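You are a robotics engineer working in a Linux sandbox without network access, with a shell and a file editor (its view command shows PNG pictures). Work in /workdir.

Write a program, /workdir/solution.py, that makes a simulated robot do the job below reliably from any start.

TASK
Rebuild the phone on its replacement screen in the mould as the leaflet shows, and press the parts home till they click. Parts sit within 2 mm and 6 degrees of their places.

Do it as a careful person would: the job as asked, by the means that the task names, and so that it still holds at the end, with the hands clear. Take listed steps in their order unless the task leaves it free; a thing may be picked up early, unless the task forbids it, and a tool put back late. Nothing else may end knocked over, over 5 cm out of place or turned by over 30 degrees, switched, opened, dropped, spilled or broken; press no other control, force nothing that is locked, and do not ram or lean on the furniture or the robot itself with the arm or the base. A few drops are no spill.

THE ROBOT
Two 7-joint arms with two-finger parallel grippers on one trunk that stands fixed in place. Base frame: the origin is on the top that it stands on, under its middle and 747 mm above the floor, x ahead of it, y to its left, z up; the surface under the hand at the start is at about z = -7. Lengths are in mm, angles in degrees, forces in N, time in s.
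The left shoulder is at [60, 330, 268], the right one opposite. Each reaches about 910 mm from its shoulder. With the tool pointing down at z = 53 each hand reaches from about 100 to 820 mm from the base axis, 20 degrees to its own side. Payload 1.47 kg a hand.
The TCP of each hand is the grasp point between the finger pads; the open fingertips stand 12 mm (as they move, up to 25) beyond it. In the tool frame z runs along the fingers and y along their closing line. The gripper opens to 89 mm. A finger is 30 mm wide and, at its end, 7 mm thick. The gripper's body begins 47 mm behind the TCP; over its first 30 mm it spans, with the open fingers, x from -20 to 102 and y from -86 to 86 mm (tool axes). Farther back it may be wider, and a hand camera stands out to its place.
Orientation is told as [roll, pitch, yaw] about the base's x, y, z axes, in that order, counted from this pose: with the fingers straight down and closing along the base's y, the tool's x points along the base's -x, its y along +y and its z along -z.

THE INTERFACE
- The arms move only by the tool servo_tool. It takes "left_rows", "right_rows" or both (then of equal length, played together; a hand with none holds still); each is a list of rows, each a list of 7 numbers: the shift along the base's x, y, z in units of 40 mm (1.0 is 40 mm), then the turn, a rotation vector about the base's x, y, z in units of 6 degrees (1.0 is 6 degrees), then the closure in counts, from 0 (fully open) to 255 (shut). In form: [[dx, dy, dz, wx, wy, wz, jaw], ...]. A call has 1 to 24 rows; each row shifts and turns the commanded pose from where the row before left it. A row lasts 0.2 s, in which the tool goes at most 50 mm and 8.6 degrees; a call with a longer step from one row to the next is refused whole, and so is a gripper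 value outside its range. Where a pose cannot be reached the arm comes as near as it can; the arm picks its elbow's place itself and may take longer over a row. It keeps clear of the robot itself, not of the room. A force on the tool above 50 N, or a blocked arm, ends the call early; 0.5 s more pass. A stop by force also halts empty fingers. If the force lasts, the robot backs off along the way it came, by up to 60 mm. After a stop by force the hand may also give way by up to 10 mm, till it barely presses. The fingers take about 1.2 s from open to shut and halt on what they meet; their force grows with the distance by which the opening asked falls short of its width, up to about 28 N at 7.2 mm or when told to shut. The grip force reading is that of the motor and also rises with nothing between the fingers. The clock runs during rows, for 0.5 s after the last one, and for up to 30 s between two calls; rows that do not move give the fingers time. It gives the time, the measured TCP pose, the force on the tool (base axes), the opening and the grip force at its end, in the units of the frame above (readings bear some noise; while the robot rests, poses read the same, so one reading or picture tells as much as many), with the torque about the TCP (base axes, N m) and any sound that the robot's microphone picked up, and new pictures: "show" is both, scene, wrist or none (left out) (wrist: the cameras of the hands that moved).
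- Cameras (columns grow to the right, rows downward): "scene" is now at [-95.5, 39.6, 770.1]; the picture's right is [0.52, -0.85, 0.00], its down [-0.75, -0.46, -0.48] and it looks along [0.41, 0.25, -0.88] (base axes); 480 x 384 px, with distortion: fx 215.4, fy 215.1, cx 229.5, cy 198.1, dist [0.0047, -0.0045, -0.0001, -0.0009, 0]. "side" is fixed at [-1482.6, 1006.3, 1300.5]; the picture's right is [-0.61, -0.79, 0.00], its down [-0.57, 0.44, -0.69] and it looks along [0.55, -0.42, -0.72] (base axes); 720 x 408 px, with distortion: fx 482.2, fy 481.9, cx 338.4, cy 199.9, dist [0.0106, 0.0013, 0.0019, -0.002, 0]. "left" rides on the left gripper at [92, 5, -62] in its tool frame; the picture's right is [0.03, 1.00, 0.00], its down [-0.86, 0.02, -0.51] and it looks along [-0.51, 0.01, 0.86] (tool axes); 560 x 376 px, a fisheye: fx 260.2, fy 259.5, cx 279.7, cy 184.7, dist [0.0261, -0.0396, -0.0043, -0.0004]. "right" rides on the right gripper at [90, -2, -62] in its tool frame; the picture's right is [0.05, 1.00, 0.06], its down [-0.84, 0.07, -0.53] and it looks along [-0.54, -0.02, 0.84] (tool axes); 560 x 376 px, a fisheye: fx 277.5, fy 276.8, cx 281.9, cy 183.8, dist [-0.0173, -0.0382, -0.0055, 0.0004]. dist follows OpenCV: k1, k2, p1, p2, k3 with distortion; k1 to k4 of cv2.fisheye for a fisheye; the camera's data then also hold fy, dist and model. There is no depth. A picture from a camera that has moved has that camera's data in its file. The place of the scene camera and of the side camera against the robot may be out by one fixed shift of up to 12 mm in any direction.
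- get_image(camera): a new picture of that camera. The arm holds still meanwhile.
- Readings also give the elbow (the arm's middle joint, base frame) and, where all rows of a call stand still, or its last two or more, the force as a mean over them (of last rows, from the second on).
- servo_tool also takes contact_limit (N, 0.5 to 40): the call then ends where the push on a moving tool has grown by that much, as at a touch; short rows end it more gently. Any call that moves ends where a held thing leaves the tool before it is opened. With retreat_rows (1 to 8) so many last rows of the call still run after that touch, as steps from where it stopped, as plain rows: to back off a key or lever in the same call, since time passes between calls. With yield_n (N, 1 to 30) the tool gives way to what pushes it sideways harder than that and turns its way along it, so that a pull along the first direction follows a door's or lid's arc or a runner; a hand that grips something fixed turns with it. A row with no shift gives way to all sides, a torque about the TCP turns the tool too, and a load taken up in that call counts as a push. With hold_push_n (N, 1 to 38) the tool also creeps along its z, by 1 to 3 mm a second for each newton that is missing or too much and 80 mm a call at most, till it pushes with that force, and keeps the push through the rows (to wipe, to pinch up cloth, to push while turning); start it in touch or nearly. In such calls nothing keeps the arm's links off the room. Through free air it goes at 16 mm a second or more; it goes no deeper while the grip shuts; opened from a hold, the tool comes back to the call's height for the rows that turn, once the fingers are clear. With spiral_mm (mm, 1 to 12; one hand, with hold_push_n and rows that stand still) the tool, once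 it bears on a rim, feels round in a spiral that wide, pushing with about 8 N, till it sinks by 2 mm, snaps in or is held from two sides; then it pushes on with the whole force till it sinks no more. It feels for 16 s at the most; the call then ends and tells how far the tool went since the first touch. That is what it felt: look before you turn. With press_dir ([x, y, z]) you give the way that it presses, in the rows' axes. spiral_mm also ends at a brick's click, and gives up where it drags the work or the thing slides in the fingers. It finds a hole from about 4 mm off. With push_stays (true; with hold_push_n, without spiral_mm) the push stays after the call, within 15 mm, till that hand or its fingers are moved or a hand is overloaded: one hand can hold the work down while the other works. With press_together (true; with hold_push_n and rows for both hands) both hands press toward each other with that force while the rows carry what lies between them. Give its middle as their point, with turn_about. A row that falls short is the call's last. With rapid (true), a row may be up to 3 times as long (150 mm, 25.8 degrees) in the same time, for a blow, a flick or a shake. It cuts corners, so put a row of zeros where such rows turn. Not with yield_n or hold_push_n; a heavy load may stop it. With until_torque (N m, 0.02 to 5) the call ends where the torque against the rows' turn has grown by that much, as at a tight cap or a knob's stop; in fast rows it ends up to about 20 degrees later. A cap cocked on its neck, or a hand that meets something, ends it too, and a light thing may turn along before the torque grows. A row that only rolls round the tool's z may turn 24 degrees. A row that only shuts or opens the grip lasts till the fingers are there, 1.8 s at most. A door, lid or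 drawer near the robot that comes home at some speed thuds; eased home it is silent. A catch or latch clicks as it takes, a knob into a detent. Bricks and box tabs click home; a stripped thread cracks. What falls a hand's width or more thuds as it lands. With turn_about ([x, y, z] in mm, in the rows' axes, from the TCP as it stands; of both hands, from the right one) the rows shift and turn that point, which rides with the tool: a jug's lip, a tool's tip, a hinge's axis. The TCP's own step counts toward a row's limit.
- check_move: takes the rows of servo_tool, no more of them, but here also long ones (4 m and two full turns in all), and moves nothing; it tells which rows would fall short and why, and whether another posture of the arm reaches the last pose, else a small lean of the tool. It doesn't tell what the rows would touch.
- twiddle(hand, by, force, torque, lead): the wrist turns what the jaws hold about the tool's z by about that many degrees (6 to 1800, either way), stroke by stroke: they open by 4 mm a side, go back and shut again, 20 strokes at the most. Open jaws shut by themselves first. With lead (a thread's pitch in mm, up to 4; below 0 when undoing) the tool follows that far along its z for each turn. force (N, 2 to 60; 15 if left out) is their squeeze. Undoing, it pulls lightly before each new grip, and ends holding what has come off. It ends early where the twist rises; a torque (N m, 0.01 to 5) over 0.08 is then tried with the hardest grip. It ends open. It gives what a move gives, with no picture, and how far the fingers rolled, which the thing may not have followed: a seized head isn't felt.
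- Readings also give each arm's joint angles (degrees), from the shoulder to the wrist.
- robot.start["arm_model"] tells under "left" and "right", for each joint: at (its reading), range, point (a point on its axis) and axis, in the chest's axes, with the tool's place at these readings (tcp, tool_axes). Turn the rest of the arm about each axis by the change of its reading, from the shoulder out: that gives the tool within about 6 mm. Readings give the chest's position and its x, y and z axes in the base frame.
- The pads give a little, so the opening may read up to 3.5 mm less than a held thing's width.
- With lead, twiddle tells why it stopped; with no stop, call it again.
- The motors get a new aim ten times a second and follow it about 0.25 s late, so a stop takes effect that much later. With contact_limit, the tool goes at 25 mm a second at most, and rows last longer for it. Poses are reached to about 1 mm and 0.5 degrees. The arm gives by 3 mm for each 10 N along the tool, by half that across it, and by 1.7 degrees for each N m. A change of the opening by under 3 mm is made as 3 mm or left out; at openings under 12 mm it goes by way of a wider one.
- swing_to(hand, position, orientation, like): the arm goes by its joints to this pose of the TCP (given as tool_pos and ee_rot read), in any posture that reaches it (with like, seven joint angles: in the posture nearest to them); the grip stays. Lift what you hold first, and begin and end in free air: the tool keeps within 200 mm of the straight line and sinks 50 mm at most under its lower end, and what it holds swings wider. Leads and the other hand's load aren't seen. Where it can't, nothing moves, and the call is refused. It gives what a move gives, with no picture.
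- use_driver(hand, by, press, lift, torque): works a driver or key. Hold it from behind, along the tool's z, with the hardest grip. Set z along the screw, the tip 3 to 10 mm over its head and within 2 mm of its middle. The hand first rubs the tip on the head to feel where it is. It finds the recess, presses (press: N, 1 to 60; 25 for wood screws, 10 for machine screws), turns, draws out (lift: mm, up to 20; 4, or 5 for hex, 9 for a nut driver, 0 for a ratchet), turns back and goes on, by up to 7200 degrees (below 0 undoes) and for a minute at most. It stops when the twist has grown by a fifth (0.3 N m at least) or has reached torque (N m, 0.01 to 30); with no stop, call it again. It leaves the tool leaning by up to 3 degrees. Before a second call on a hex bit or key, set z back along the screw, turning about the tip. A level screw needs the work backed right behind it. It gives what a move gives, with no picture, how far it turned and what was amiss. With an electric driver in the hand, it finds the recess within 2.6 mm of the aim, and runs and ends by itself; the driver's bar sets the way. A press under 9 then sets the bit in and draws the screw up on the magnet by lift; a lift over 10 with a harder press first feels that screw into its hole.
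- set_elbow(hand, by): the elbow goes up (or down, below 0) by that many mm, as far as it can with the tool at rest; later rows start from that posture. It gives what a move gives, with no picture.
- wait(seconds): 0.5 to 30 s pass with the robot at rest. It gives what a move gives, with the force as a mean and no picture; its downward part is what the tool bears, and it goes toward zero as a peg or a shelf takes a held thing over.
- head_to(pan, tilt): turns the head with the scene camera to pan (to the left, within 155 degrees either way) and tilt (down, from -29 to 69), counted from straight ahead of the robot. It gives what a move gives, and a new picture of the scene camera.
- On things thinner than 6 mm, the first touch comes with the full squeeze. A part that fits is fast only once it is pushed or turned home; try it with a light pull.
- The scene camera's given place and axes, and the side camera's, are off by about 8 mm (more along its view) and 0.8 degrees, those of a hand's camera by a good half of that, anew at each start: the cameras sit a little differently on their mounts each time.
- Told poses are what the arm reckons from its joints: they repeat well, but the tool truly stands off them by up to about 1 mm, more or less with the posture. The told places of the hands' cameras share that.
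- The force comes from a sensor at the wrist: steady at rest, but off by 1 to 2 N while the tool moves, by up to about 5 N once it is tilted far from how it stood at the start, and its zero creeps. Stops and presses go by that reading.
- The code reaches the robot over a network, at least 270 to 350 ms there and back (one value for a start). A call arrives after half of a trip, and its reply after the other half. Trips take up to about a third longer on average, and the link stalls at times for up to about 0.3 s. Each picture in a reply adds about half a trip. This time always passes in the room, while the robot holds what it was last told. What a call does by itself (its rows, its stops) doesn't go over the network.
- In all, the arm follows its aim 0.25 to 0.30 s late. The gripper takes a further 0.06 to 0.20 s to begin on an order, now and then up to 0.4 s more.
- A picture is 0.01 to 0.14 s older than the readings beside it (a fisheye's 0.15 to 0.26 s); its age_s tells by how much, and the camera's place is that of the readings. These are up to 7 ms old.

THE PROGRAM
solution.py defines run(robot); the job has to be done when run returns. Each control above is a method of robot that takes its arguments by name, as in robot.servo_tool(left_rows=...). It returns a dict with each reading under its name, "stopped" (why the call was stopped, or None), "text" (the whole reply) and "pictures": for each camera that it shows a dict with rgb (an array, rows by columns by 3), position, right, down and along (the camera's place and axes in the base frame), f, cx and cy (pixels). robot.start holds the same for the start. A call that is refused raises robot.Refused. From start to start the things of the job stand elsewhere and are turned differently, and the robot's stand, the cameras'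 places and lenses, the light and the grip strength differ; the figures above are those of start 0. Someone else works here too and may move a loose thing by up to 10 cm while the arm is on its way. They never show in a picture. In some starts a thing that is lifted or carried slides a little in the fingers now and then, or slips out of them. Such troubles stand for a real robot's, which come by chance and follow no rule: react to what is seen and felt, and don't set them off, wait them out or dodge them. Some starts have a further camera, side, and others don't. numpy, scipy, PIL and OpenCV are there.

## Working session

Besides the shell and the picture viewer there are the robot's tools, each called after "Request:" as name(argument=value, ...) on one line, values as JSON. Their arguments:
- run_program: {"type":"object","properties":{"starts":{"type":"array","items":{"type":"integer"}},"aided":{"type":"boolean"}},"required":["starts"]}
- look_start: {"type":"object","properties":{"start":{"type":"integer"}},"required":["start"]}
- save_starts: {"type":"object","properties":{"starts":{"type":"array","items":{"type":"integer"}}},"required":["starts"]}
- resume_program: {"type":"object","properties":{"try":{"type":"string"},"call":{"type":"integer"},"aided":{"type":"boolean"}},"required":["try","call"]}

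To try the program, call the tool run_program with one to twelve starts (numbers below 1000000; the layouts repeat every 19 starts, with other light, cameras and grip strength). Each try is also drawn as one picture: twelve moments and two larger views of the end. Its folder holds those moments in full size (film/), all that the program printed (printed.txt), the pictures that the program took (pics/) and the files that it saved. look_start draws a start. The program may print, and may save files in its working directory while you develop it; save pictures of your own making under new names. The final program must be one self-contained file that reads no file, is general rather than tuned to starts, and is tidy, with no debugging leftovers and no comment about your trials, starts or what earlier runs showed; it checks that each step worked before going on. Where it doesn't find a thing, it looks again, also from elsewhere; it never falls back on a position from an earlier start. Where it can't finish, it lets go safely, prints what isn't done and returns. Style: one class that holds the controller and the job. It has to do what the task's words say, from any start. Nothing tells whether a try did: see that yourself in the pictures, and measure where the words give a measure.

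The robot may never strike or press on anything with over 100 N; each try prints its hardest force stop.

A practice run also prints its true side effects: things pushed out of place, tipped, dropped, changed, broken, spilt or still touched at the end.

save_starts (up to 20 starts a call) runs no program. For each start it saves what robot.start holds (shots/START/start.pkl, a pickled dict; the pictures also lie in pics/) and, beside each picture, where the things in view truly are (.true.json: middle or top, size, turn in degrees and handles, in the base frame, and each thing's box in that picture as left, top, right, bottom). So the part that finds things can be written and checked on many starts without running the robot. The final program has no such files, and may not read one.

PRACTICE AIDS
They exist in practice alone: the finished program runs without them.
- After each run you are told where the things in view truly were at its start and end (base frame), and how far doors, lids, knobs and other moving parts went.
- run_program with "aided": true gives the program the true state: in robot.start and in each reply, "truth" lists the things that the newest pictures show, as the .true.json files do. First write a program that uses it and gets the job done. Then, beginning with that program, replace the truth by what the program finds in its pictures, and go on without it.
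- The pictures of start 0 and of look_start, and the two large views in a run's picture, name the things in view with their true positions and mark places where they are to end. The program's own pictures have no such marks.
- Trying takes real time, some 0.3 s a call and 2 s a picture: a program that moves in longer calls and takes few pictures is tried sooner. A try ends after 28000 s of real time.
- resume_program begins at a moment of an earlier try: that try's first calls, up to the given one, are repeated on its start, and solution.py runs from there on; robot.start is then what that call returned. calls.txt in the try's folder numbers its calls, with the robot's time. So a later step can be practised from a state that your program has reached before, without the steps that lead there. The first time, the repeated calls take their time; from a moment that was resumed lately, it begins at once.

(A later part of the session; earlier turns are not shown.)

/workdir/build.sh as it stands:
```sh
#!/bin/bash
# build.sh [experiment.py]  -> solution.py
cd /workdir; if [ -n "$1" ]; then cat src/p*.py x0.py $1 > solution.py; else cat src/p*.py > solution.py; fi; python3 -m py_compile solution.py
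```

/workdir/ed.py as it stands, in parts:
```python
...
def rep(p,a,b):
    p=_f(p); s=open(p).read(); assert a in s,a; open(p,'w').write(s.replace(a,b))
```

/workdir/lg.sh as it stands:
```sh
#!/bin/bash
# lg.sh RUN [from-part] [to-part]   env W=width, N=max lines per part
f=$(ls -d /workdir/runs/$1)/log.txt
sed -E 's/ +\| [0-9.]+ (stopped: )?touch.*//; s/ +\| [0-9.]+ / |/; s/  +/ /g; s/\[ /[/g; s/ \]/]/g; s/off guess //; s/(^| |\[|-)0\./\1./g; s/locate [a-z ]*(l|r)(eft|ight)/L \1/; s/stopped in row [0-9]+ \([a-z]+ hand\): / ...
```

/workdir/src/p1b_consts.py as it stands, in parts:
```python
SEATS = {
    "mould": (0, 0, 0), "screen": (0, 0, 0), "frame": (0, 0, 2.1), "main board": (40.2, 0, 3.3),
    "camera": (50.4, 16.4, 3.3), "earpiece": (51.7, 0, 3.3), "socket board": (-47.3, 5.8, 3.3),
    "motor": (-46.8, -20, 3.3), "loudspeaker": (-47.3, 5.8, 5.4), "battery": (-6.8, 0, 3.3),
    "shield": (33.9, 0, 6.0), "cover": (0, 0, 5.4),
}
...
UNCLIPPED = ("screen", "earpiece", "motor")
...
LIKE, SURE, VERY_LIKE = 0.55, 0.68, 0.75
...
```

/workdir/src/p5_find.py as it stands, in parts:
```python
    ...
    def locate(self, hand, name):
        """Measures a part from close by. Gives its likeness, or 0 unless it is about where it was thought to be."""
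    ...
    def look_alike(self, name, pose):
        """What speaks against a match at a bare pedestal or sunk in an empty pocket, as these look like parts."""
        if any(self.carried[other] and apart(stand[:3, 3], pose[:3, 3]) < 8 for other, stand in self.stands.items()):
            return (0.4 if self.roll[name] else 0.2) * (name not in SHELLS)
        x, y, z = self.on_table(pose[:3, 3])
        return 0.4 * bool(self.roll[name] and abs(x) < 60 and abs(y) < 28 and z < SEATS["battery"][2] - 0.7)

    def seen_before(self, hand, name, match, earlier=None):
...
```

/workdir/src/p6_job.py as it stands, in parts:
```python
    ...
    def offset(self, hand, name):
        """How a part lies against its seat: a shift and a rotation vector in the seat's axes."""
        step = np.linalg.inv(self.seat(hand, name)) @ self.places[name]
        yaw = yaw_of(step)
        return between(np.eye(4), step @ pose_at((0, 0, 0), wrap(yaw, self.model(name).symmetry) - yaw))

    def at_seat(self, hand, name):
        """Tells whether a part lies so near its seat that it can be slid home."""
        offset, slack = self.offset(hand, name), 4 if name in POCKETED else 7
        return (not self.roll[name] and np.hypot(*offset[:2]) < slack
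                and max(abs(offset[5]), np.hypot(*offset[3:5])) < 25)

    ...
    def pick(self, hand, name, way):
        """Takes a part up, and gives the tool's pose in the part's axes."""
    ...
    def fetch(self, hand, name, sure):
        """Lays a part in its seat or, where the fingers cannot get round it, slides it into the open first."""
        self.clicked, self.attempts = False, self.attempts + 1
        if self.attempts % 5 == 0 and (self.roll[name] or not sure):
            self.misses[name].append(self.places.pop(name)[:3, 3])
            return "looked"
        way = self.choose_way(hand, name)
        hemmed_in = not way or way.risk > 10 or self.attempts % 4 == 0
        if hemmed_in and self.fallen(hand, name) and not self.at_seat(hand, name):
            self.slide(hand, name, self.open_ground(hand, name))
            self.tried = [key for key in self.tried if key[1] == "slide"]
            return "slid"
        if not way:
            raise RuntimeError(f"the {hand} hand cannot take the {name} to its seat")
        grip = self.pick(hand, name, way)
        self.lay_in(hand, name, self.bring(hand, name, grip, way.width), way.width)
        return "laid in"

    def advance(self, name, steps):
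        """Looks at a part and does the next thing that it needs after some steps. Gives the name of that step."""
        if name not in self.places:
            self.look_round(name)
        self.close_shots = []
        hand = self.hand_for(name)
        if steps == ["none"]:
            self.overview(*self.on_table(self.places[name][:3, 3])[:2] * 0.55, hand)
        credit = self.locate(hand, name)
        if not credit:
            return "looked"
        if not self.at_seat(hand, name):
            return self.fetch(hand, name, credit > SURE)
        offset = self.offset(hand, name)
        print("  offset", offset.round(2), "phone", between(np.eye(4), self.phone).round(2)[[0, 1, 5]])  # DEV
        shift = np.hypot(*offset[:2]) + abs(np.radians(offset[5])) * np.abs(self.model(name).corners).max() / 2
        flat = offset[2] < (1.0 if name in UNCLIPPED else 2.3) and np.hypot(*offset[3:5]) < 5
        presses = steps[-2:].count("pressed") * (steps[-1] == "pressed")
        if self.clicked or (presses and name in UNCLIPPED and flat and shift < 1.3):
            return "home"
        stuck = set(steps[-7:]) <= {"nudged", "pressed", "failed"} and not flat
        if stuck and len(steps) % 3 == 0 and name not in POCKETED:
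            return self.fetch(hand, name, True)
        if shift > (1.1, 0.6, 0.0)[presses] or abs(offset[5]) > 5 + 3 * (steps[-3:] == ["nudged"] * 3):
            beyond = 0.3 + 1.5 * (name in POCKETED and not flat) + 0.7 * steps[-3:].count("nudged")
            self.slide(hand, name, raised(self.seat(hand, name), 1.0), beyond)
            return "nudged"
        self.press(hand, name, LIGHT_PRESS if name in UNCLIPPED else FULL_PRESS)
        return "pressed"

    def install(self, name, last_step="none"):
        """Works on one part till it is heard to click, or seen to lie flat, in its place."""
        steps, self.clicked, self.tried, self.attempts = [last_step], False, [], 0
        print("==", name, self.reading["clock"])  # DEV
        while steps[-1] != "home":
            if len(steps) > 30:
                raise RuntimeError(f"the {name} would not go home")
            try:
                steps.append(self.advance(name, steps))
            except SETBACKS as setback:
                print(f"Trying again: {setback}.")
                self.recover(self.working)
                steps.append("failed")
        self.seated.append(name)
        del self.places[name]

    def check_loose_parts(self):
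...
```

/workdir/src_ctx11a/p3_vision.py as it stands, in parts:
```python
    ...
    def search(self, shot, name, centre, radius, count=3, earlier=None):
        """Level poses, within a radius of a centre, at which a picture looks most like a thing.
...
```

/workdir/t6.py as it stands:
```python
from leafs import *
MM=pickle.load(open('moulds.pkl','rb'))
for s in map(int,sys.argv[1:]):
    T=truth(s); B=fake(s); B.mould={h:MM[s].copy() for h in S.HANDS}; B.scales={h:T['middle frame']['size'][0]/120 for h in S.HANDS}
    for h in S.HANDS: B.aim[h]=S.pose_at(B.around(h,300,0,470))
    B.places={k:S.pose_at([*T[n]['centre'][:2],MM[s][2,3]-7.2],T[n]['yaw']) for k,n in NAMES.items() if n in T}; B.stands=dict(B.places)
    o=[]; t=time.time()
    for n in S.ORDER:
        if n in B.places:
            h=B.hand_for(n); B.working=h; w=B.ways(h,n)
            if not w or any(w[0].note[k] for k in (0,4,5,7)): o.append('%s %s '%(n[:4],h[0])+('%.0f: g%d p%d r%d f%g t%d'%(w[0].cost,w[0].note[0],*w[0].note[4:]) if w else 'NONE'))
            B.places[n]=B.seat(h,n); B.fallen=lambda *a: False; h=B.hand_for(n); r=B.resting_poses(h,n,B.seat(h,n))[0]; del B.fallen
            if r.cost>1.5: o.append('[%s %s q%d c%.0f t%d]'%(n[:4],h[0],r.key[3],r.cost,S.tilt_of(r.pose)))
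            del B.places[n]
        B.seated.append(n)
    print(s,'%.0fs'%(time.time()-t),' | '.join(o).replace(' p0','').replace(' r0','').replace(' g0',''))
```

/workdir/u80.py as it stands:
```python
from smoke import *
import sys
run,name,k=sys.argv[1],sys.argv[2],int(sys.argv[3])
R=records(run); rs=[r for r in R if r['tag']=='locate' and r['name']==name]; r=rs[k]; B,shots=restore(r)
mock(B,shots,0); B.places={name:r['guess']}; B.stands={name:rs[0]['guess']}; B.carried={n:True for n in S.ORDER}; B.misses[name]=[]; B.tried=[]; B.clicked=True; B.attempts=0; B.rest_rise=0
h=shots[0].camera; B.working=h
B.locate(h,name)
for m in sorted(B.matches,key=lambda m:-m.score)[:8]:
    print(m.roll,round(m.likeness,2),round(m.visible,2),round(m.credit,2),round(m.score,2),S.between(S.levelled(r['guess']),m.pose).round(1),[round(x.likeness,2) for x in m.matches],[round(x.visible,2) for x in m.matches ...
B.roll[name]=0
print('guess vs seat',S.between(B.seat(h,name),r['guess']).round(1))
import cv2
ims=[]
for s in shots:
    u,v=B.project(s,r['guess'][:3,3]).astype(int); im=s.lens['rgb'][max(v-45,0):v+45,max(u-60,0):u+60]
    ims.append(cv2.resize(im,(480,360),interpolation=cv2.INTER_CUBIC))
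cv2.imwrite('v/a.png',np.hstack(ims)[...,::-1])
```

View /workdir/v/a.png

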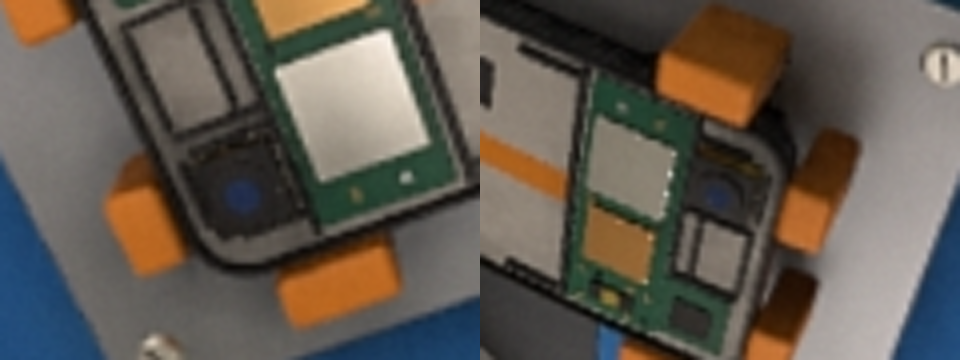

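```bash
cd /workdir && cp -r src src_ctx12a && cat ed.py && python3 - <<'E'
from ed import *
rep(p5,'''        """What speaks against a match at a bare pedestal or sunk in an empty pocket, as these look like parts."""''',
'''        """What speaks against a match at a bare pedestal, sunk in an empty pocket or buried under the phone."""''')
rep(p5,'''        return 0.4 * bool(self.roll[name] and abs(x) < 60 and abs(y) < 28 and z < SEATS["battery"][2] - 0.7)
''','''        lowest = SEATS["battery"][2] - 0.7 if self.roll[name] else -2.5
        return 0.4 * bool(abs(x) < 60 and abs(y) < 28 and z < lowest)
''')
rep(p6,'''        self.clicked, self.attempts = False, self.attempts + 1
''','''        self.attempts += 1
''')
rep(p6,'''        grip = self.pick(hand, name, way)
''','''        grip = self.pick(hand, name, way)
        self.clicked = False
''')
rep(p6,'''        credit = self.locate(hand, name)
        if not credit:
''','''        credit = self.locate(hand, name)
        if self.clicked and (credit < VERY_LIKE or self.at_seat(hand, name)):
            print("  home", credit and self.offset(hand, name).round(2))  # DEV
            return "home"  # A click counts unless the part is plainly seen elsewhere.
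        if not credit:
''')
rep(p6,'''        if self.clicked or (presses and name in UNCLIPPED and flat and shift < 1.3):
''','''        if presses and name in UNCLIPPED and flat and shift < 1.3:
''')
rep(p6,'''        self.seated.append(name)
        del self.places[name]
''','''        self.seated.append(name)
        self.places.pop(name, None)
''')
E
./build.sh && python3 u80.py 056_start2003 camera 5 | head -4 && python3 smoke.py && python3 t6.py 3 2>&1 | tail -5
```

```text
import glob
def _f(p): return glob.glob(f'/workdir/src/{p}_*.py')[0]
def sub(p,a,b,new):
    p=_f(p); s=open(p).read(); i=s.index(a); j=s.index(b,i) if b else len(s); open(p,'w').write(s[:i]+new+s[j:])
def rep(p,a,b):
    p=_f(p); s=open(p).read(); assert a in s,a; open(p,'w').write(s.replace(a,b))
 locate camera right  {0: np.float64(0.72), 90: np.float64(0.04), 180: np.float64(0.38)} 18 off guess [  2.2   3.9 -11.6  -4.2  -7.7 161.5] z -5.99
0 0.72 1.0 0.72 0.7 [  2.2   3.9 -11.6  -4.2  -7.7 161.5] [0.86, 0.58] [1.0, 1.0]
0 0.67 1.0 0.67 0.67 [ -0.1   0.1  -0.2  -0.   -0.  107. ] [0.86, 0.48] [1.0, 1.0]
0 0.63 1.0 0.63 0.63 [-0.3 -0.1 -0.2  0.   0.  -2.4] [0.9, 0.37] [1.0, 1.0]
053_start1034 main board 0 -> laid in | locate main board left {0: np.float64(0.87)} 2 off guess [ 0.7 -0.3 1.1 -0. 0. 1.6] z -6.36 / way left (0, 180, 0, 0, 0, 0, 13.2, 13) 8.6 risk 0.0 r 339 160
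053_start1034 camera 1 -> pressed | locate camera right {0: np.float64(0.87), 90: np.float64(0.06), 180: np.float64(0.23)} 6 off gu / offset [-0.42 0.46 1.99 0. 0. 1.79] phone [-0.01 -0.12 -0.07]
053_start1034 camera 3 -> pressed | locate camera right {0: np.float64(0.86), 90: np.float64(-0.09), 180: np.float64(0.25)} 6 off g / offset [-0.02 -0. 2.32 0. 0. -3.42] phone [ 0.01 -0.18 -0.3 ]
053_start1031 camera 1 -> nudged | locate camera right {0: np.float64(0.88), 90: np.float64(0.06), 180: np.float64(0.32)} 6 off gu / offset [-0.01 2.04 2.03 -0. 0. -0.34] phone [-0.16 0.08 0.09]
053_start1034 camera 8 -> looked | locate camera right {0: np.float64(0.56), 90: np.float64(0.15), 180: np.float64(0.44)} 6 off gu / 
053_start1030 motor 0 -> the fingers missed the motor | locate motor right {0: np.float64(0.93)} 2 off guess [ 1.2 1.2 -0.9 0. -0. -1.2] z -8.17 / way right (0, 180, 0, 0, 0, 0, 4.4, 0) 2.2 risk 0.0 r 301 388
053_start1030 motor 2 -> laid in | locate motor right 180 {0: np.float64(0.08), 90: np.float64(0.41), 180: np.float64(0.86)} 16 of / way right (0, 180, 9, 150, 0, 0, 0.0, 0) 0.7 risk 0.0 r 318 365
053_start1031 motor 0 -> looked | locate motor left {0: np.float64(0.02)} 4 off guess [ -4.3 -12.1 -10. 0. -0. -0.4] z -16.39 / 
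053_start1031 motor 0 -> laid in | locate motor left 180 {0: np.float64(0.02), 90: np.float64(0.65), 180: np.float64(0.92)} 16 off / way left (0, 0, 0, 0, 0, 0, 0.0, 0) 0.7 risk 0.0 r 444 246
3 13s fram l 1: g2 f0 t0Traceback (most recent call last):
  File "<stdin>", line 2, in <module>
NameError: name 'p5' is not defined
```

```bash
cd /workdir && grep -h -o "heard: .*" runs/04[5-9]*/log.txt runs/05*/log.txt | sort | uniq -c | sort -rn | head; python3 - <<'E'
import glob,re,collections
# where in a part's handling are snaps heard, and how many per part?
cnt=collections.Counter(); odd=[]
for f in sorted(glob.glob('runs/0[3-5]*/log.txt')):
    txt=open(f).read()
    for sec in txt.split('\n== ')[1:]:
        name=re.match(r'[a-z ]+',sec).group().strip()
        n=len(re.findall(r'heard: .*(?:snap|click)',sec))
        cnt[name,n]+=1
        if n>1 or (n and name in('screen','earpiece','motor')): odd.append((f.split('/')[1],name,n))
print(sorted(cnt.items())); print(odd)
E
```

```text
    330 heard: snap
      9 heard: snap, pop
      6 heard: pop
[(('battery', 0), 2), (('battery', 1), 50), (('battery', 2), 1), (('camera', 0), 7), (('camera', 1), 68), (('cover', 0), 5), (('cover', 1), 45), (('earpiece', 0), 112), (('frame', 0), 1), (('frame', 1), 85), (('loudspeaker', 0), 6), (('loudspeaker', 1), 40), (('loudspeaker', 2), 10), (('main board', 0), 12), (('main board', 1), 73), (('motor', 0), 111), (('screen', 0), 86), (('shield', 0), 9), (('shield', 1), 47), (('socket board', 0), 6), (('socket board', 1), 66)]
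[('036_start3', 'battery', 2), ('044_start87', 'loudspeaker', 2), ('045_start84', 'loudspeaker', 2), ('046_start120', 'loudspeaker', 2), ('046_start130', 'loudspeaker', 2), ('048_start120', 'loudspeaker', 2), ('050_start1002', 'loudspeaker', 2), ('053_start1029', 'loudspeaker', 2), ('053_start1033', 'loudspeaker', 2), ('053_start1036', 'loudspeaker', 2), ('056_start2079', 'loudspeaker', 2)]
```

```bash
cd /workdir; for f in $(grep -l "heard: .*pop" runs/0[3-5]*/log.txt); do r=$(basename $(dirname $f)); echo "## $r"; W=130 ./lg.sh $r | grep -B1 -A3 "pop" | grep -v "^ L "; done | head -120
```

```text
## 036_start3
pressed [-3. 2. 19.] [.14 -.35 .8] True
 |heard: pop
 |heard: snap
 offset [-.18 -.02 .14 -.02 .01 .5]
## 038_start21
pressed [-3. -1. 14.] [.39 .66 1.55] True
 |heard: pop
 offset [.23 -.03 1.1 -.03 -.01 -.84]
== shield 4158.0
## 038_start32
pressed [-. . 12.] [.03 .77 .96] True
 |heard: pop
 |right hand out of reach,approached as far as the arm can: row 3 (row 3: the arm would meet the other arm; short by 5.0 mm and .0
 offset [.04 -.04 1.33 . -.01 -.85]
## 044_start87
 offset [.06 -.36 .79 -.01 .02 1.15]
 touch ('left',2) 12 1.5 1.04 |heard: snap,pop
pressed [-5. -2. 28.] [-.02 .04 -1.36] True
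 |heard: snap
 |the force on the tool passed its limit at 50 N
## 045_start84
 offset [.19 -.11 .77 . .01 1.73]
 touch ('left',2) 21 2.5 1.28 |heard: snap,pop
pressed [-3. 1. 24.] [-.45 . -.72] True
 |heard: snap
## 046_start120
 offset [.46 .11 1.2 -.02 -. -.19]
 rest ('left',2) .0 touch 0 2.03 |heard: snap,pop
pressed [-2. -. 22.] [.1 -.06 .33] True
 |heard: snap
## 046_start130
 offset [.3 .27 1.5 -.01 -.01 .74]
 rest ('right',2) .0 touch 0 2.0 |heard: snap,pop
pressed [-1. -2. 24.] [-.49 -.26 .1] True
 |heard: snap
## 048_start120
 offset [-.18 .44 1.05 -.06 -.03 -.6]
 rest ('left',2) .0 touch 0 2.09 |heard: snap,pop
pressed [-3. . 21.] [-.22 .41 .49] True
 |heard: snap
## 050_start1002
 offset [-.09 -.45 .92 -.01 .01 -.91]
 rest ('right',2) .0 touch 0 1.84 |heard: snap,pop
pressed [-1. -2. 24.] [.17 -.32 .04] True
 |heard: snap
## 052_start1025
pressed [-3. 5. 20.] [.14 -.59 1.4] True
 |heard: pop
 offset [.35 .4 1.25 -.01 -.02 -.79]
== shield 1120.6
## 052_start1032
pressed [-4. 2. 15.] [.27 .18 1.31] True
 |heard: pop
 offset [.08 .04 1.69 -.02 .02 .42]
== shield 1110.3
## 052_start1034
pressed [-1. 3. 15.] [-.02 .23 -.63] True
 |heard: pop
 offset [.16 .34 1.3 -.01 . .48]
== shield 1509.0
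## 053_start1020
pressed [-1. -2. 16.] [.45 .59 .7] True
 |heard: pop
 offset [-.1 .2 1.52 .01 -. -1.04]
== shield 1664.0
## 053_start1029
 offset [.21 .19 1.48 -.02 . -.61]
 rest ('left',2) .0 touch 0 2.11 |heard: snap,pop
pressed [-4. 2. 26.] [-.24 .42 .11] True
 |heard: snap
## 053_start1033
 offset [-.36 -.24 1.36 -.01 -. -.11]
 rest ('right',0) .0 touch 0 1.98 |heard: snap,pop
pressed [-1. -2. 26.] [-.07 -.27 .18] True
 |heard: snap
## 053_start1036
 offset [-.2 -.36 1.18 -. .02 -.46]
 rest ('right',2) .0 touch 0 1.38 |heard: snap,pop
pressed [-1. -2. 23.] [.03 .04 -.42] True
 |heard: snap
## 056_start2008
pressed [-. -2. 19.] [-.23 .65 .79] True
 |heard: pop
 offset [-.45 .11 1.48 . .01 1.01]
== shield 1316.0
## 056_start2022
pressed [-. 2. 14.] [.29 .08 .01] True
 |heard: pop
 offset [-.54 -.01 1.21 -. . .76]
== shield 1230.3
## 056_start2079
 offset [-.03 -.05 1.63 . .01 -1.01]
 rest ('left',2) 2.5 touch 21 1.57 |heard: snap,pop
pressed [-2. 2. 24.] [.93 -.85 -.63] True
 |heard: snap
```

```bash
cd /workdir && cat > u81.py <<'E'
import glob,re,sys,collections
import numpy as np
part=sys.argv[1]
for f in sorted(glob.glob('runs/0[3-9]*/log.txt')):
    txt=open(f).read()
    for sec in txt.split('\n== ')[1:]:
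        if not sec.startswith(part): continue
        ev=[]
        for l in sec.split('\n'):
            m=re.search(r'offset \[([^\]]*)\]',l)
            if m: ev.append('z%.1f'%float(m.group(1).split()[2]))
            m=re.search(r' touch (?:\(.*?\) )?(\d+) (?:[-\d.]+ )?([-\d.]+) ',l)
            if m: ev.append('t%s/%s'%m.groups())
            m=re.search(r'heard: (.*)',l)
            if m: ev.append(m.group(1).upper())
            m=re.search(r'pressed \[([^\]]*)\] \[([^\]]*)\]',l)
            if m: ev.append('P%s@%s'%(m.group(1).split()[2],m.group(2).split()[2]))
        print(f.split('/')[1].replace('_start','_'),' '.join(ev)[-110:])
E
python3 u81.py battery | tail -52
```

```text
036_13 z1.5 P14.@0.13 z1.2 z1.2 P14.@0.16 z1.1 SNAP P17.@-1. z0.2
036_18 z1.0 SNAP P10.@0.57 z-0.1
036_2 z1.2 SNAP P8.@0.2 z0.1
036_3 z1.5 SNAP P19.@0.8 POP SNAP z0.1
036_9 z0.7 SNAP P14.@0.8 z-0.4
038_21 z1.1 t0/2.25 SNAP P14.@1.55 POP z1.1
038_28 z1.0 t0/2.0 SNAP P11.@1. z-0.2
038_32 z1.1 t10/1.86 SNAP P12.@0.96 POP z1.3
038_37 
042_58 z1.5 t0/1.87 SNAP P10.@0.67 z0.2
042_61 76 z1.8 t0/1.34 z2.0 t0/3.06 P40.@2.76 z1.9 t0/1.39 z1.7 t0/3.06 P40.@2.66 z1.8 t0/1.36 z2.0 t0/3.16 P39.@2.66
042_62 z1.4 t0/1.56 SNAP P8.@0.06 z0.3
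042_64 z1.0 t0/1.58 SNAP P17.@0.48 z-0.1
042_67 z0.8 t0/2.03 SNAP P12.@0.63 z-0.3
042_69 z1.4 t0/2.14 SNAP P13.@0.94 z0.1
042_71 z1.1 t0/1.95 SNAP P12.@0.75 z-0.2
042_74 z1.4 t0/2.02 SNAP P10.@0.92 z-0.1
044_87 z1.1 t12/0.69 SNAP P8.@-0.61 z-0.1
044_89 z1.4 t15/1.23 SNAP P10.@-0.17 z0.4
045_101 z1.4 t0/2.12 SNAP P8.@1.02 z0.3
045_84 z1.1 t20/0.44 SNAP P15.@-0.46 z-0.1
045_95 z1.1 t0/1.91 SNAP P13.@0.81 z0.3
045_97 z1.1 t0/1.96 SNAP P14.@0.76 z-0.1
046_114 t0/0.83 z1.7 t0/2.19 SNAP P19.@0.89 z0.5
046_117 t0/0.7 z1.8 t0/1.98 SNAP P13.@0.88 z0.6
046_118 t0/0.54 z1.1 t0/1.94 SNAP P7.@0.74 z0.0
046_120 t0/0.54 z1.6 t0/2.04 SNAP P13.@0.74 z0.4
046_121 t0/0.35 z0.7 t0/2.03 SNAP P16.@0.63 z-0.4
046_129 t0/0.83 z0.8 t0/1.87 SNAP P17.@0.67 z-0.2
046_130 t0/0.35 z0.9 t0/2.09 SNAP P12.@0.39 z-0.0
050_1002 z0.8 t0/1.52 SNAP P13.@0.42 z-0.2
050_1005 z1.2 t1/1.72 SNAP P17.@0.42 z0.1
051_1003 z1.4 t0/2.41 P37.@1.11 z1.4 t0/2.3 SNAP P14.@1.2 z0.1
052_1020 z1.4 t15/1.37 SNAP P13.@0.07 z0.2
052_1024 z1.2 t0/2.0 SNAP P13.@0.7 z0.0
052_1025 z1.4 t0/2.0 SNAP P20.@1.4 POP z1.2
052_1032 z1.6 t0/2.11 SNAP P15.@1.31 POP z1.7
052_1034 z1.4 t20/0.27 SNAP P15.@-0.63 POP z1.3
052_1035 z0.8 t0/1.64 SNAP P12.@0.54 z-0.3
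052_1037 z1.4 t12/0.86 SNAP P14.@-0.24 z0.2
053_1018 z1.0 t12/0.72 SNAP P18.@-0.98 z-0.1
053_1020 z1.4 t15/1.2 SNAP P16.@0.7 POP z1.5
053_1029 z1.3 t0/1.88 SNAP P18.@0.48 z0.1
053_1033 z0.9 t0/1.78 SNAP P0.@0.58 z-0.5
053_1036 z0.6 t0/1.44 SNAP P13.@0.34 z-0.5
056_1030 z1.0 t0/2.26 SNAP P11.@0.76 z-0.1
056_2006 z1.2 t12/0.63 SNAP P18.@-0.77 z0.0
056_2008 z1.2 t15/1.69 SNAP P19.@0.79 POP z1.5
056_2022 z1.2 t19/1.01 SNAP P14.@0.01 POP z1.2
056_2044 z1.3 t13/0.7 SNAP P9.@-0.4 z0.4
056_2079 z1.1 t20/0.67 SNAP P9.@-0.63 z-0.0
056_2098 z1.5 t20/1.15 SNAP P15.@-0.25 z0.1
```

```bash
cd /workdir && W=170 ./lg.sh 056_start2008 battery; grep -B3 -A3 "heard: pop" runs/056_start2008/log.txt | cut -c1-200; ls runs/056_start2008; cat fin.py
```

```text
== battery 1208.8
 L r {0: .74} 4 [-.3 .6 1. -. . -.4] z -5.95
 way right (0,0,0,0,0,0,7.8,11) 6.0 risk .0 r 462 581
 ll .79 1.0 [.36 .13 .03] grip False [-.05 -.02 .03] 47.0 47.3 [-.5 -.3 .3] lifted 47.3 [-.2 .2 -.7]
 held .58 .95 [.3 -.1 -.29 -. . -.04] put 0 True [-.26 -.38 .24] fall 7.6
 L r {0: .72} 6 [.1 .8 .2 . -. 1.2] z 4.56
 offset [.19 .1 1.23 . .01 1.26]
 rest ('right',0) 1.8 touch 15 1.69 |heard: snap
pressed [-. -2. 19.] [-.23 .65 .79] True
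 |heard: pop
 L r {0: .75} 2 [-.8 . .2 . -. -.2] z 4.82
 offset [-.45 .11 1.48 . .01 1.01]
== shield 1316.0
 L r {0: .84} 6 [-5.4 .1 2.2 -. . -176.8] z -4.58
 way right (0,0,0,0,0,0,3.6,7) 3.5 risk .0 r 348 554
 ll .88 1.0 [-1.2 .03 .01] |the held thing left the tool
grip False [1.16 -2.04 2.62] 51.0 49.3 [-.2 -.2 -.1] lifted .0 [.1 -.1 .2]
TA: the fingers missed the shield.
 L r {0: .67,180: -.11} 4 [.3 3.4 -.6 -. -. -.5] z -5.23
 way right (0,0,0,0,0,0,3.6,7) 6.5 risk .0 r 346 554
 ll .9 1.0 [-.42 -.09 .11] grip False [.6 -.25 .07] 51.0 51.2 [-.2 -.1 .4] lifted 51.2 [.3 -.1 -.4]
 held .73 .94 [-.27 -.16 -.08 -. . .11] put 4 False [. -.42 .29] fall 5.9
 L r {0: .72,180: .37} 12 [-.3 .3 .4 . -. -4.2] z 7.04
 offset [.07 -.06 .96 . .01 -4.13]
 rest ('right',0) 1.2 touch 10 1.03 |heard: snap
pressed [. . 8.] [-.29 -.12 -.77] True
 |right hand out of reach,approached as far as the arm can: row 10 (row 10: the arm would meet the other arm; short by 37.0 mm and 2.0 degrees)
 |right hand out of reach,approached as far as the arm can: row 1 (row 1: the arm would meet the other arm; short by 3.0 mm and .0 degrees)
 L r {0: .79,180: .27} 4 [.3 -.1 -.2 -. -. .1] z 6.58
 offset [-. -.1 .5 . .01 -4.38]
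== earpiece 1498.3
 L r {0: .82,90: .16,180: .07} 6 [.3 -. -.1 . . -.7] z 3.25
 offset [.88 .18 -.1 . .01 -.27]
== motor 1509.9
 L r {0: .79,90: -.29,180: -.13} 6 [.4 .5 .5 4.8 4. -2.9] z 3.96
 offset [.67 .46 .63 4.94 3.89 .08]
 rest ('right',2) 2.9 touch 24 -.37 slid [2. -1.5 -.1] [1.6 -.4 .8 -.2] [.6 -1.9 3.3]
 L r {0: .77,90: -.27,180: -.17} 6 [.1 -.2 -.8 . . -4.2] z 3.68
 offset [.37 -.35 .35 . .01 -.21]
 rest ('right',2) 3.0 touch 25 .17 pressed [-. -2. 10.] [.27 .03 -.23] False
 L r {0: .76,90: -.48,180: -.16} 6 [.6 .2 . . . -5.1] z 3.8
 offset [.87 -.4 .47 . .01 -.28]
== cover 1581.6
 L l {0: .49} 4 [1.8 -10.6 -4.9 .4 5.3 178.9] z -11.74
 L l {0: .51} 4 [1.2 -7.6 -7.9 -12.4 -1.1 -1.6] z -14.75
 sighting 8 .87 [207. 577. 1.] 0
 L l {0: .86} 2 [-.6 . .6 . -. .2] z -11.19
 way left (2,180,0,0,-9,0,3.3,11) 6.4 risk 1.0 r 272 174
 ll .88 1.0 [-.99 -.26 -.02] grip False [.47 .49 .8] 58.2 58.0 [-.6 . .8] lifted 58.0 [.2 -.2 -.1]
 held .79 .96 [-1.72 .06 .26 -. -. .06] put 0 True [.22 .26 -.05] fall 3.1
 L l {0: .83} 2 [.6 -.4 .1 . -. .5] z 6.68
 offset [.61 -.59 1.16 -. .02 .69]
 rest ('left',2) 2.0 touch 17 .01 slid [.8 -.9 -.7] [.6 -.7 .9 -1.] [-.8 -2.1 3.4]
 L l {0: .83} 2 [.7 -.3 . . -. .4] z 6.58
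 offset [.57 -.59 1.07 -. .02 .42]
 rest ('left',2) 2.0 touch 16 1.1 |heard: snap
pressed [-3. -2. 15.] [.41 -.37 -1.] True
 L l {0: .84} 2 [-. -.2 -1.2 . -. -.1] z 5.39
 offset [.62 -.64 -.13 -. .02 .34]
END 1824.8 11
  offset [0.19 0.1  1.23 0.   0.01 1.26] phone [-0.07  0.08  0.02]
  rest ('right', 0) 1.8  touch 15 1.69      | 1301.4 heard: snap
pressed [-0. -2. 19.] [-0.23  0.65  0.79] True
     | 1303.5 heard: pop
 locate battery right  {0: 0.75} 2 off guess [-0.8  0.   0.2  0.  -0.  -0.2] z 4.82
  offset [-0.45  0.11  1.48  0.    0.01  1.01] phone [-0.13  0.04  0.03]
== shield 1316.0
calls.txt
film
film.png
log.txt
pics
printed.txt
records.pkl
solution.py
# last true pose of each part against its seat (frame truth as origin)
from dev import *
for pat in sys.argv[1:]:
  for d in sorted(glob.glob(f'/workdir/runs/{pat}*')):
    R=pickle.load(open(d+'/records.pkl','rb')); T={}
    for r in R:
        for t in r['truth'] or []: T[t['name']]=t
    M=R[-1]['mould']; k=R[-1]['scale']; f=T.get('middle frame'); o=[]
    if not f: continue
    for n,tn in NAMES.items():
        if tn in T:
            t=T[tn]; p=S.carry(np.linalg.inv(M),t['centre'])-np.array(S.SEATS[n])*k; y=S.wrap(t['yaw']-f['yaw'],S.SYMMETRY.get(n,360))
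            o.append('%s%s(%.0f,%.0f,%.0f,%.0f%s)'%('!' if np.hypot(*p[:2])>2.5 or abs(y)>5 or t['tilt']>3 else '',n[:4],p[0],p[1],t['foot_top_z'][0]-M[2,3]-S.SEATS[n][2]*k,y,',t%d'%t['tilt'] if t['tilt'] else ''))
    print(d.split('/')[-1],' '.join(o).replace('-0','0'))
```

```bash
cd /workdir
python3 - <<'E'
import re
for r in ['056_start2008','056_start2022','052_start1025','052_start1032','036_start3','056_start2079','053_start1029']:
    txt=open(f'runs/{r}/log.txt').read()
    t=float(re.search(r'\| ([\d.]+) heard: [a-z, ]*pop',txt).group(1))
    L=open(f'runs/{r}/calls.txt').read().split('\n')
    print('##',r,t,re.findall(r'\| ([\d.]+) heard: ([a-z, ]*)',txt)[-6:])
    k=[i for i,l in enumerate(L) if re.search(r'\b%s\b'%re.escape('%.1f'%t),l)]
    if not k: print(L[5][:200]); continue
    for l in L[k[0]-4:k[0]+3]: print('   ',l[:200])
E
```

```text
## 056_start2008 1303.5 [('930.8', 'snap'), ('1196.5', 'snap'), ('1301.4', 'snap'), ('1303.5', 'pop'), ('1469.1', 'snap'), ('1804.6', 'snap')]
    428 1297.4 s servo_tool
    429 1298.7 s servo_tool
    430 1300.0 s servo_tool
    431 1301.4 s servo_tool
    432 1303.5 s servo_tool
    433 1305.0 s servo_tool
    434 1308.8 s servo_tool
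## 056_start2022 1219.3 [('900.5', 'snap'), ('1124.2', 'snap'), ('1217.8', 'snap'), ('1219.3', 'pop'), ('1331.0', 'snap'), ('1471.8', 'snap')]
    402 1213.8 s servo_tool
    403 1215.2 s servo_tool
    404 1216.5 s servo_tool
    405 1217.8 s servo_tool
    406 1219.3 s servo_tool
    407 1220.8 s servo_tool
    408 1223.2 s servo_tool
## 052_start1025 1102.4 [('775.4', 'snap'), ('993.9', 'snap'), ('1101.0', 'snap'), ('1102.4', 'pop'), ('1215.2', 'snap'), ('1354.1', 'snap')]
    400 1097.3 s servo_tool
    401 1098.5 s servo_tool
    402 1099.8 s servo_tool
    403 1101.0 s servo_tool
    404 1102.4 s servo_tool
    405 1103.8 s servo_tool
    406 1106.9 s servo_tool
## 052_start1032 1099.4 [('821.3', 'snap'), ('1007.4', 'snap'), ('1097.9', 'snap'), ('1099.4', 'pop'), ('1194.3', 'snap'), ('1341.1', 'snap')]
    386 1094.0 s servo_tool
    387 1095.2 s servo_tool
    388 1096.5 s servo_tool
    389 1097.9 s servo_tool
    390 1099.4 s servo_tool
    391 1100.9 s servo_tool
    392 1103.2 s servo_tool
## 036_start3 1080.7 [('749.6', 'snap'), ('980.1', 'snap'), ('1079.0', 'snap'), ('1080.7', 'pop'), ('1082.2', 'snap'), ('1433.2', 'snap')]
    361 1075.2 s servo_tool
    362 1076.4 s servo_tool
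    363 1077.7 s servo_tool
    364 1079.0 s servo_tool
    365 1080.7 s servo_tool
    366 1082.2 s servo_tool
    367 1084.3 s servo_tool
## 056_start2079 1221.9 [('995.8', 'snap'), ('1221.9', 'snap, pop'), ('1223.8', 'snap'), ('1315.4', 'snap'), ('1458.1', 'snap'), ('1593.5', 'snap')]
    398 1216.6 s servo_tool
    399 1217.9 s servo_tool
    400 1219.2 s servo_tool
    401 1220.5 s servo_tool
    402 1221.9 s servo_tool
    403 1223.8 s servo_tool
    404 1225.3 s servo_tool
## 053_start1029 999.4 [('773.0', 'snap'), ('999.4', 'snap, pop'), ('1001.2', 'snap'), ('1115.0', 'snap'), ('1204.9', 'snap'), ('1338.6', 'snap')]
    355 994.3 s servo_tool
    356 995.6 s servo_tool
    357 996.8 s servo_tool
    358 998.1 s servo_tool
    359 999.4 s servo_tool
    360 1001.2 s servo_tool
    361 1002.7 s servo_tool
```

```bash
cd /workdir && python3 u81.py loudspeaker | tail -40; grep -n "battery\|\"frame\"\|\"cover\"" -A3 src/p1_models.py | cut -c1-150 | head -50
```

```text
042_71 z1.2 t0/2.57 SNAP P20.@0.67 z0.3
042_74 z1.8 t0/2.22 SNAP P19.@0.72 z1.1
044_87 z0.8 t12/1.04 SNAP, POP P28.@-1.36 SNAP z-0.1
044_89 z-1.5 t19/2.43 z-0.9 t19/1.26 SNAP P14.@-0.64 z-1.8
045_101 0/1.3 z-2.3 t0/-1.33 P39.@-2.03 z-2.4 t0/1.23 z-2.4 t0/-1.34 P40.@-1.74 z-2.1 t0/0.6 z-2.4 t0/-1.25 P40.@-1.95
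045_84 z0.8 t21/1.28 SNAP, POP P24.@-0.72 SNAP z-0.3
045_95 t25/4.55 t18/3.85 t26/0.74
045_97 z1.1 t0/1.94 SNAP P15.@0.34 z0.3
046_114 t0/1.28 z1.3 t0/2.18 SNAP P20.@0.38 z-0.0
046_117 t0/0.88 z1.5 t0/2.27 SNAP P16.@0.47 z0.2
046_118 t12/-0.09 z1.3 t0/2.03 SNAP P20.@0.43 z0.3
046_120 t0/0.74 z1.2 t0/2.03 SNAP, POP P22.@0.33 SNAP z-0.1
046_121 t0/1.02 z1.0 t0/1.97 SNAP P14.@0.17 z0.3
046_129 t0/0.78 z1.3 t0/1.95 SNAP P25.@0.05 z0.1
046_130 t12/-0.06 z1.3 t0/0.65 z1.5 t0/2.0 SNAP, POP P24.@0.1 SNAP z0.2
048_113 z1.5 t0/1.95 SNAP P16.@0.55 z0.4
048_114 z1.1 t0/1.74 SNAP P19.@0.04 z-0.1
048_117 t25/0.42
048_120 z1.1 t0/2.09 SNAP, POP P21.@0.49 SNAP z0.0
050_1002 z0.8 t0/0.72 z0.9 t0/1.84 SNAP, POP P24.@0.04 SNAP z-0.1
050_1005 z0.9 t1/1.55 SNAP P21.@-0.25 z-0.3
052_1020 z1.8 t19/-0.34 z1.9 t19/1.47 SNAP P30.@-1.13 z0.4
052_1024 z1.5 t0/2.07 SNAP P18.@0.27 z0.6
052_1025 z2.5 t0/2.97 SNAP P21.@0.57 z0.4
052_1032 z1.2 t0/1.87 SNAP P15.@0.17 z0.2
052_1034 z1.4 t21/-0.19 z1.6 t21/1.38 SNAP P12.@-0.52 z0.3
052_1035 z0.7 t0/1.44 SNAP P15.@-0.06 z-0.1
052_1037 z1.1 t12/1.58 SNAP P12.@-0.42 z-0.1
053_1018 z1.3 t12/1.02 SNAP P14.@-0.68 z-0.3
053_1020 z1.6 t19/1.56 SNAP P28.@-1.54 z0.7
053_1029 z1.5 t0/2.11 SNAP, POP P26.@0.11 SNAP z0.1
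053_1033 z1.4 t0/1.98 SNAP, POP P26.@0.18 SNAP z-0.1
053_1036 z1.2 t0/1.38 SNAP, POP P23.@-0.42 SNAP z-0.3
056_1030 z1.4 t0/2.26 SNAP P24.@0.16 z0.2
056_2006 z0.5 t12/0.86 SNAP P24.@-1.24 z-0.2
056_2008 z2.0 t19/1.61 SNAP P22.@-0.59 z1.0
056_2022 z1.4 t20/1.65 SNAP P19.@-0.45 z-0.4
056_2044 z1.6 t13/1.13 SNAP P12.@-0.47 z0.3
056_2079 z1.6 t21/1.57 SNAP, POP P24.@-0.63 SNAP z-0.0
056_2098 z1.6 t21/1.77 SNAP P17.@-0.13 z0.8
5:    "gold": (145, 117, 58), "brass": (108, 86, 40), "blue": (40, 49, 108), "cover": (44, 51, 87),
6-    "navy": (41, 47, 60), "lens": (33, 49, 82), "red": (126, 49, 41), "yellow": (167, 132, 41),
7-}
8-SHAPES = {
--
36:    "frame": [
37-        ("black", -60, 60, -28.5, 28.5, 0, 1.2, 7.5),
38-        ("steel", -59, 59, -27.5, 27.5, 1.2, 1.2, 6.5),
39-        ("grey", -25, 5.6, 9.4, 18.6, 1.2, 1.2, 0),
--
98:    "battery": [
99-        ("steel", -29, 29, -23.2, 23.2, 0, 4.3, 1.2),
100-        ("navy", 17.3, 28.5, -22.7, 22.7, 4.3, 4.3, 0),
101-        ("gold", 25, 29, 2.3, 12, 4.3, 4.3, 0),
--
115:    "cover": [
116:        ("cover", -60, 60, -28.5, 28.5, 0, 4.1, 7.5),
117-        ("black", 42.5, 55.8, 1.8, 23.5, 4.1, 4.4, 5),
118-        ("steel", 45.7, 54.1, 12.8, 21.2, 4.4, 4.4, 4.2),
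119-        ("navy", 47.2, 52.6, 14.3, 19.7, 4.4, 4.4, 2.7),
```

```bash
cd /workdir && cat mk.sh; cat > solution.py <<'E'
import numpy as np
def run(robot):
    r=robot.start
    h=max(('left','right'),key=lambda h:r[h+'_force'][2])
    def show(tag,r): print(tag,r['clock'],r[h+'_tool_pos'],r[h+'_force'],repr(r.get('heard')))
    def go(dz,n=2): return robot.servo_tool(**{h+'_rows':[[0,0,dz/40,0,0,0,255]]+[[0,0,0,0,0,0,255]]*(n-1)})
    show('start',r)
    for _ in range(3): show('hold',go(0))
    for _ in range(14):
        r=go(0.7); show('up',r)
        if r[h+'_force'][2]<1: break
    show('off',go(3)); show('down',go(-3))
    for _ in range(12):
        r=go(-1.3); show('down',r)
        if r[h+'_force'][2]>33: break
    for _ in range(14):
        r=go(1.5); show('up',r)
        if r[h+'_force'][2]<1: break
    show('off',go(30,4))
    raise SystemExit('experiment')
E
```

```text
#!/bin/bash
cd /workdir; cat src/p*.py > solution.py
for f in "$@"; do python3 -c "
import sys; from dev import NAMES
print(open('$f').read().replace('__NAMES__', repr(NAMES)))" >> solution.py; done
python3 -m py_compile solution.py && echo built
```

Request:
resume_program(try="056_start2022", call=405, aided=true)

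```text
start 2022: the program crashed; ended at 1259 s after 31 calls; force stops 0; side effects: none; picture: runs/057_start2022/film.png
truly, at the start (base frame, mm): replacement screen middle [223.0, 601.0, 16.0], turned -1.0 degrees; small earpiece middle [144.0, 4.0, 16.0], turned 74.0 degrees; coin motor middle [144.0, -55.0, 16.0], turned 76.0 degrees; middle frame middle [220.0, 517.0, 17.0], turned -23.0 degrees; green main board middle [236.0, 28.0, 15.0], turned -103.0 degrees; square camera middle [239.0, -63.0, 17.0], turned -77.0 degrees; blue socket board middle [143.0, 126.0, 15.0], turned -74.0 degrees; black loudspeaker middle [144.0, 62.0, 16.0], turned 81.0 degrees; flat battery middle [241.0, 113.0, 16.0], turned 114.0 degrees; steel shield middle [239.0, -16.0, 15.0], turned 100.0 degrees; blue rear cover middle [231.0, 686.0, 14.0], turned 179.0 degrees; leaflet middle [464.0, 172.0, 142.0], turned -100.0 degrees; component rest middle [190.0, 37.0, 7.0], turned -89.0 degrees; shell rest middle [227.0, 603.0, 7.0], turned -93.0 degrees
truly, at the end (base frame, mm): replacement screen middle [197.0, 283.0, 21.0], turned -92.0 degrees; middle frame middle [197.0, 283.0, 24.0], turned -92.0 degrees; green main board middle [196.0, 244.0, 26.0], turned -92.0 degrees; square camera middle [212.0, 234.0, 26.0], turned -90.0 degrees; blue socket board middle [204.0, 328.0, 25.0], turned -94.0 degrees; flat battery middle [197.0, 289.0, 26.0], turned -91.0 degrees; steel shield middle [240.0, -16.0, 15.0], turned 100.0 degrees; blue rear cover middle [231.0, 686.0, 14.0], turned 179.0 degrees; component rest middle [191.0, 37.0, 7.0], turned -90.0 degrees; leaflet middle [464.0, 172.0, 142.0], turned -100.0 degrees; shell rest middle [227.0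, 603.0, 7.0], turned -93.0 degrees
start 1217.8 [199.6, 300.4, 54.0] [-1.0, 1.6, 13.3] 'snap'
hold 1219.1 [199.6, 300.3, 54.0] [-1.0, 1.5, 13.2] None
hold 1220.4 [199.6, 300.3, 54.0] [-0.9, 1.4, 13.2] None
hold 1221.7 [199.6, 300.3, 54.0] [-1.0, 1.3, 13.2] None
up 1223.0 [199.6, 300.3, 54.0] [-0.8, 1.5, 13.2] None
up 1224.2 [199.7, 300.4, 54.0] [-1.6, -1.1, 11.4] None
up 1225.5 [199.6, 300.3, 54.1] [0.8, 1.0, 7.7] None
up 1226.8 [199.5, 300.4, 54.2] [0.6, -2.1, 4.4] None
up 1228.0 [199.5, 300.4, 54.2] [0.5, -1.7, 4.5] None
up 1229.3 [198.6, 300.7, 54.7] [-0.1, -0.1, 4.4] 'pop'
up 1230.7 [198.4, 300.5, 54.8] [0.9, -0.5, 2.6] None
up 1232.0 [198.4, 300.5, 54.8] [0.8, -0.4, 2.7] None
up 1233.3 [197.0, 300.7, 54.9] [-0.5, -0.2, 0.5] None
off 1234.7 [197.3, 301.4, 58.3] [-0.4, -0.4, -0.4] None
down 1236.0 [197.0, 300.4, 55.0] [-0.4, -0.1, 0.0] None
down 1237.4 [197.3, 300.3, 54.9] [-0.8, 0.0, 2.5] None
down 1238.6 [197.8, 300.5, 54.6] [-1.7, 0.5, 6.1] None
down 1239.9 [198.0, 300.8, 54.4] [-2.6, -0.4, 9.3] None
down 1241.2 [197.9, 300.6, 54.0] [-2.3, 1.2, 10.6] 'snap'
down 1242.6 [198.2, 300.8, 53.7] [-5.2, -0.5, 16.5] None
down 1243.9 [198.2, 300.7, 53.7] [-5.2, 2.4, 19.9] None
down 1245.2 [198.2, 300.7, 53.6] [-6.2, 3.0, 23.3] None
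down 1246.5 [198.0, 300.9, 53.2] [-8.6, 4.0, 29.7] None
down 1247.8 [198.1, 301.0, 53.0] [-11.5, 1.6, 34.6] None
up 1249.0 [198.0, 300.9, 53.2] [-7.9, 3.5, 27.9] None
up 1250.3 [198.0, 301.0, 53.2] [-8.5, 0.0, 24.6] None
up 1251.6 [197.9, 300.9, 53.4] [-6.1, -1.1, 17.7] None
up 1252.9 [197.9, 300.8, 53.5] [-5.6, 1.3, 14.9] None
up 1254.1 [197.8, 300.9, 53.6] [-3.5, -2.0, 10.4] None
up 1255.5 [197.7, 300.5, 53.7] [-2.0, -0.2, 4.3] None
up 1256.7 [197.8, 300.4, 53.8] [-0.3, -0.5, 0.2] None
off 1258.4 [197.2, 301.3, 83.9] [-0.4, -0.4, -0.4] None
experiment
```

```bash
cd /workdir && cat > solution.py <<'E'
import numpy as np
def run(robot):
    r=robot.start
    h=max(('left','right'),key=lambda h:r[h+'_force'][2])
    def show(tag,r): print(tag,r['clock'],r[h+'_tool_pos'],r[h+'_force'],repr(r.get('heard')))
    def go(dz,n=2): return robot.servo_tool(**{h+'_rows':[[0,0,dz/40,0,0,0,255]]+[[0,0,0,0,0,0,255]]*(n-1)})
    show('start',r)
    for _ in range(2): show('hold',go(0))
    for _ in range(6):
        r=go(-1.6); show('down',r)
        if r[h+'_force'][2]>35: break
    for _ in range(14):
        r=go(2); show('up',r)
        if r[h+'_force'][2]<1: break
    for _ in range(9):
        r=go(-2.5); show('down',r)
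        if r[h+'_force'][2]>33: break
    show('off',go(30,4))
    raise SystemExit('experiment')
E
python3 - <<'E'
# drop in measured height from before the press to after the click, per part
import glob,re,collections,numpy as np
D=collections.defaultdict(list); K=collections.defaultdict(list)
for f in sorted(glob.glob('/workdir/runs/0[45]*/log.txt')):
    for sec in open(f).read().split('\n== ')[1:]:
        name=re.match(r'[a-z ]+',sec).group().strip()
        if 'snap' not in sec or re.findall(r'snap|pop',sec)[-1]=='pop': continue
        a,b=sec.split('heard: snap',1)
        za,zb=(re.findall(r'offset \[ *\S+ +\S+ +(\S+)',s) for s in (a,b))
        if za and zb: D[name].append(float(za[-1])-float(zb[0]))
        t=re.findall(r' touch (\d+) (?:[-\d.]+ )?([-\d.]+) ',a); p=re.search(r'pressed \[[^\]]*\] \[ *\S+ +\S+ +([-\d.]+)',b)
        if t and p: K[name].append(float(t[-1][1])-float(p.group(1)))
for n in D: print(n,len(D[n]),'seen drop',np.percentile(D[n],[0,5,25,50,100]).round(1),'felt sink',np.percentile(K[n],[0,5,25,50,100]).round(1))
E
```

```text
frame 75 seen drop [0.9 1.  1.1 1.2 1.5] felt sink [1.  1.3 1.6 2.  3.3]
main board 64 seen drop [0.6 0.6 0.8 1.  1.5] felt sink [1.2 1.4 1.7 1.9 2.6]
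camera 60 seen drop [-0.8  0.3  0.8  1.   2.4] felt sink [1.1 1.2 1.4 1.6 4. ]
socket board 59 seen drop [0.  0.7 1.  1.2 2. ] felt sink [1.2 1.4 1.6 1.8 2.8]
loudspeaker 42 seen drop [0.7 0.8 1.  1.2 2.1] felt sink [1.4 1.5 1.7 1.8 3.1]
battery 36 seen drop [0.8 0.9 1.1 1.2 1.4] felt sink [1.1 1.1 1.1 1.3 1.7]
shield 41 seen drop [0.5 0.7 1.  1.2 1.5] felt sink [1.1 1.3 1.4 1.5 2.1]
cover 39 seen drop [0.4 0.8 1.  1.1 1.5] felt sink [1.3 1.3 1.5 1.7 3. ]
```

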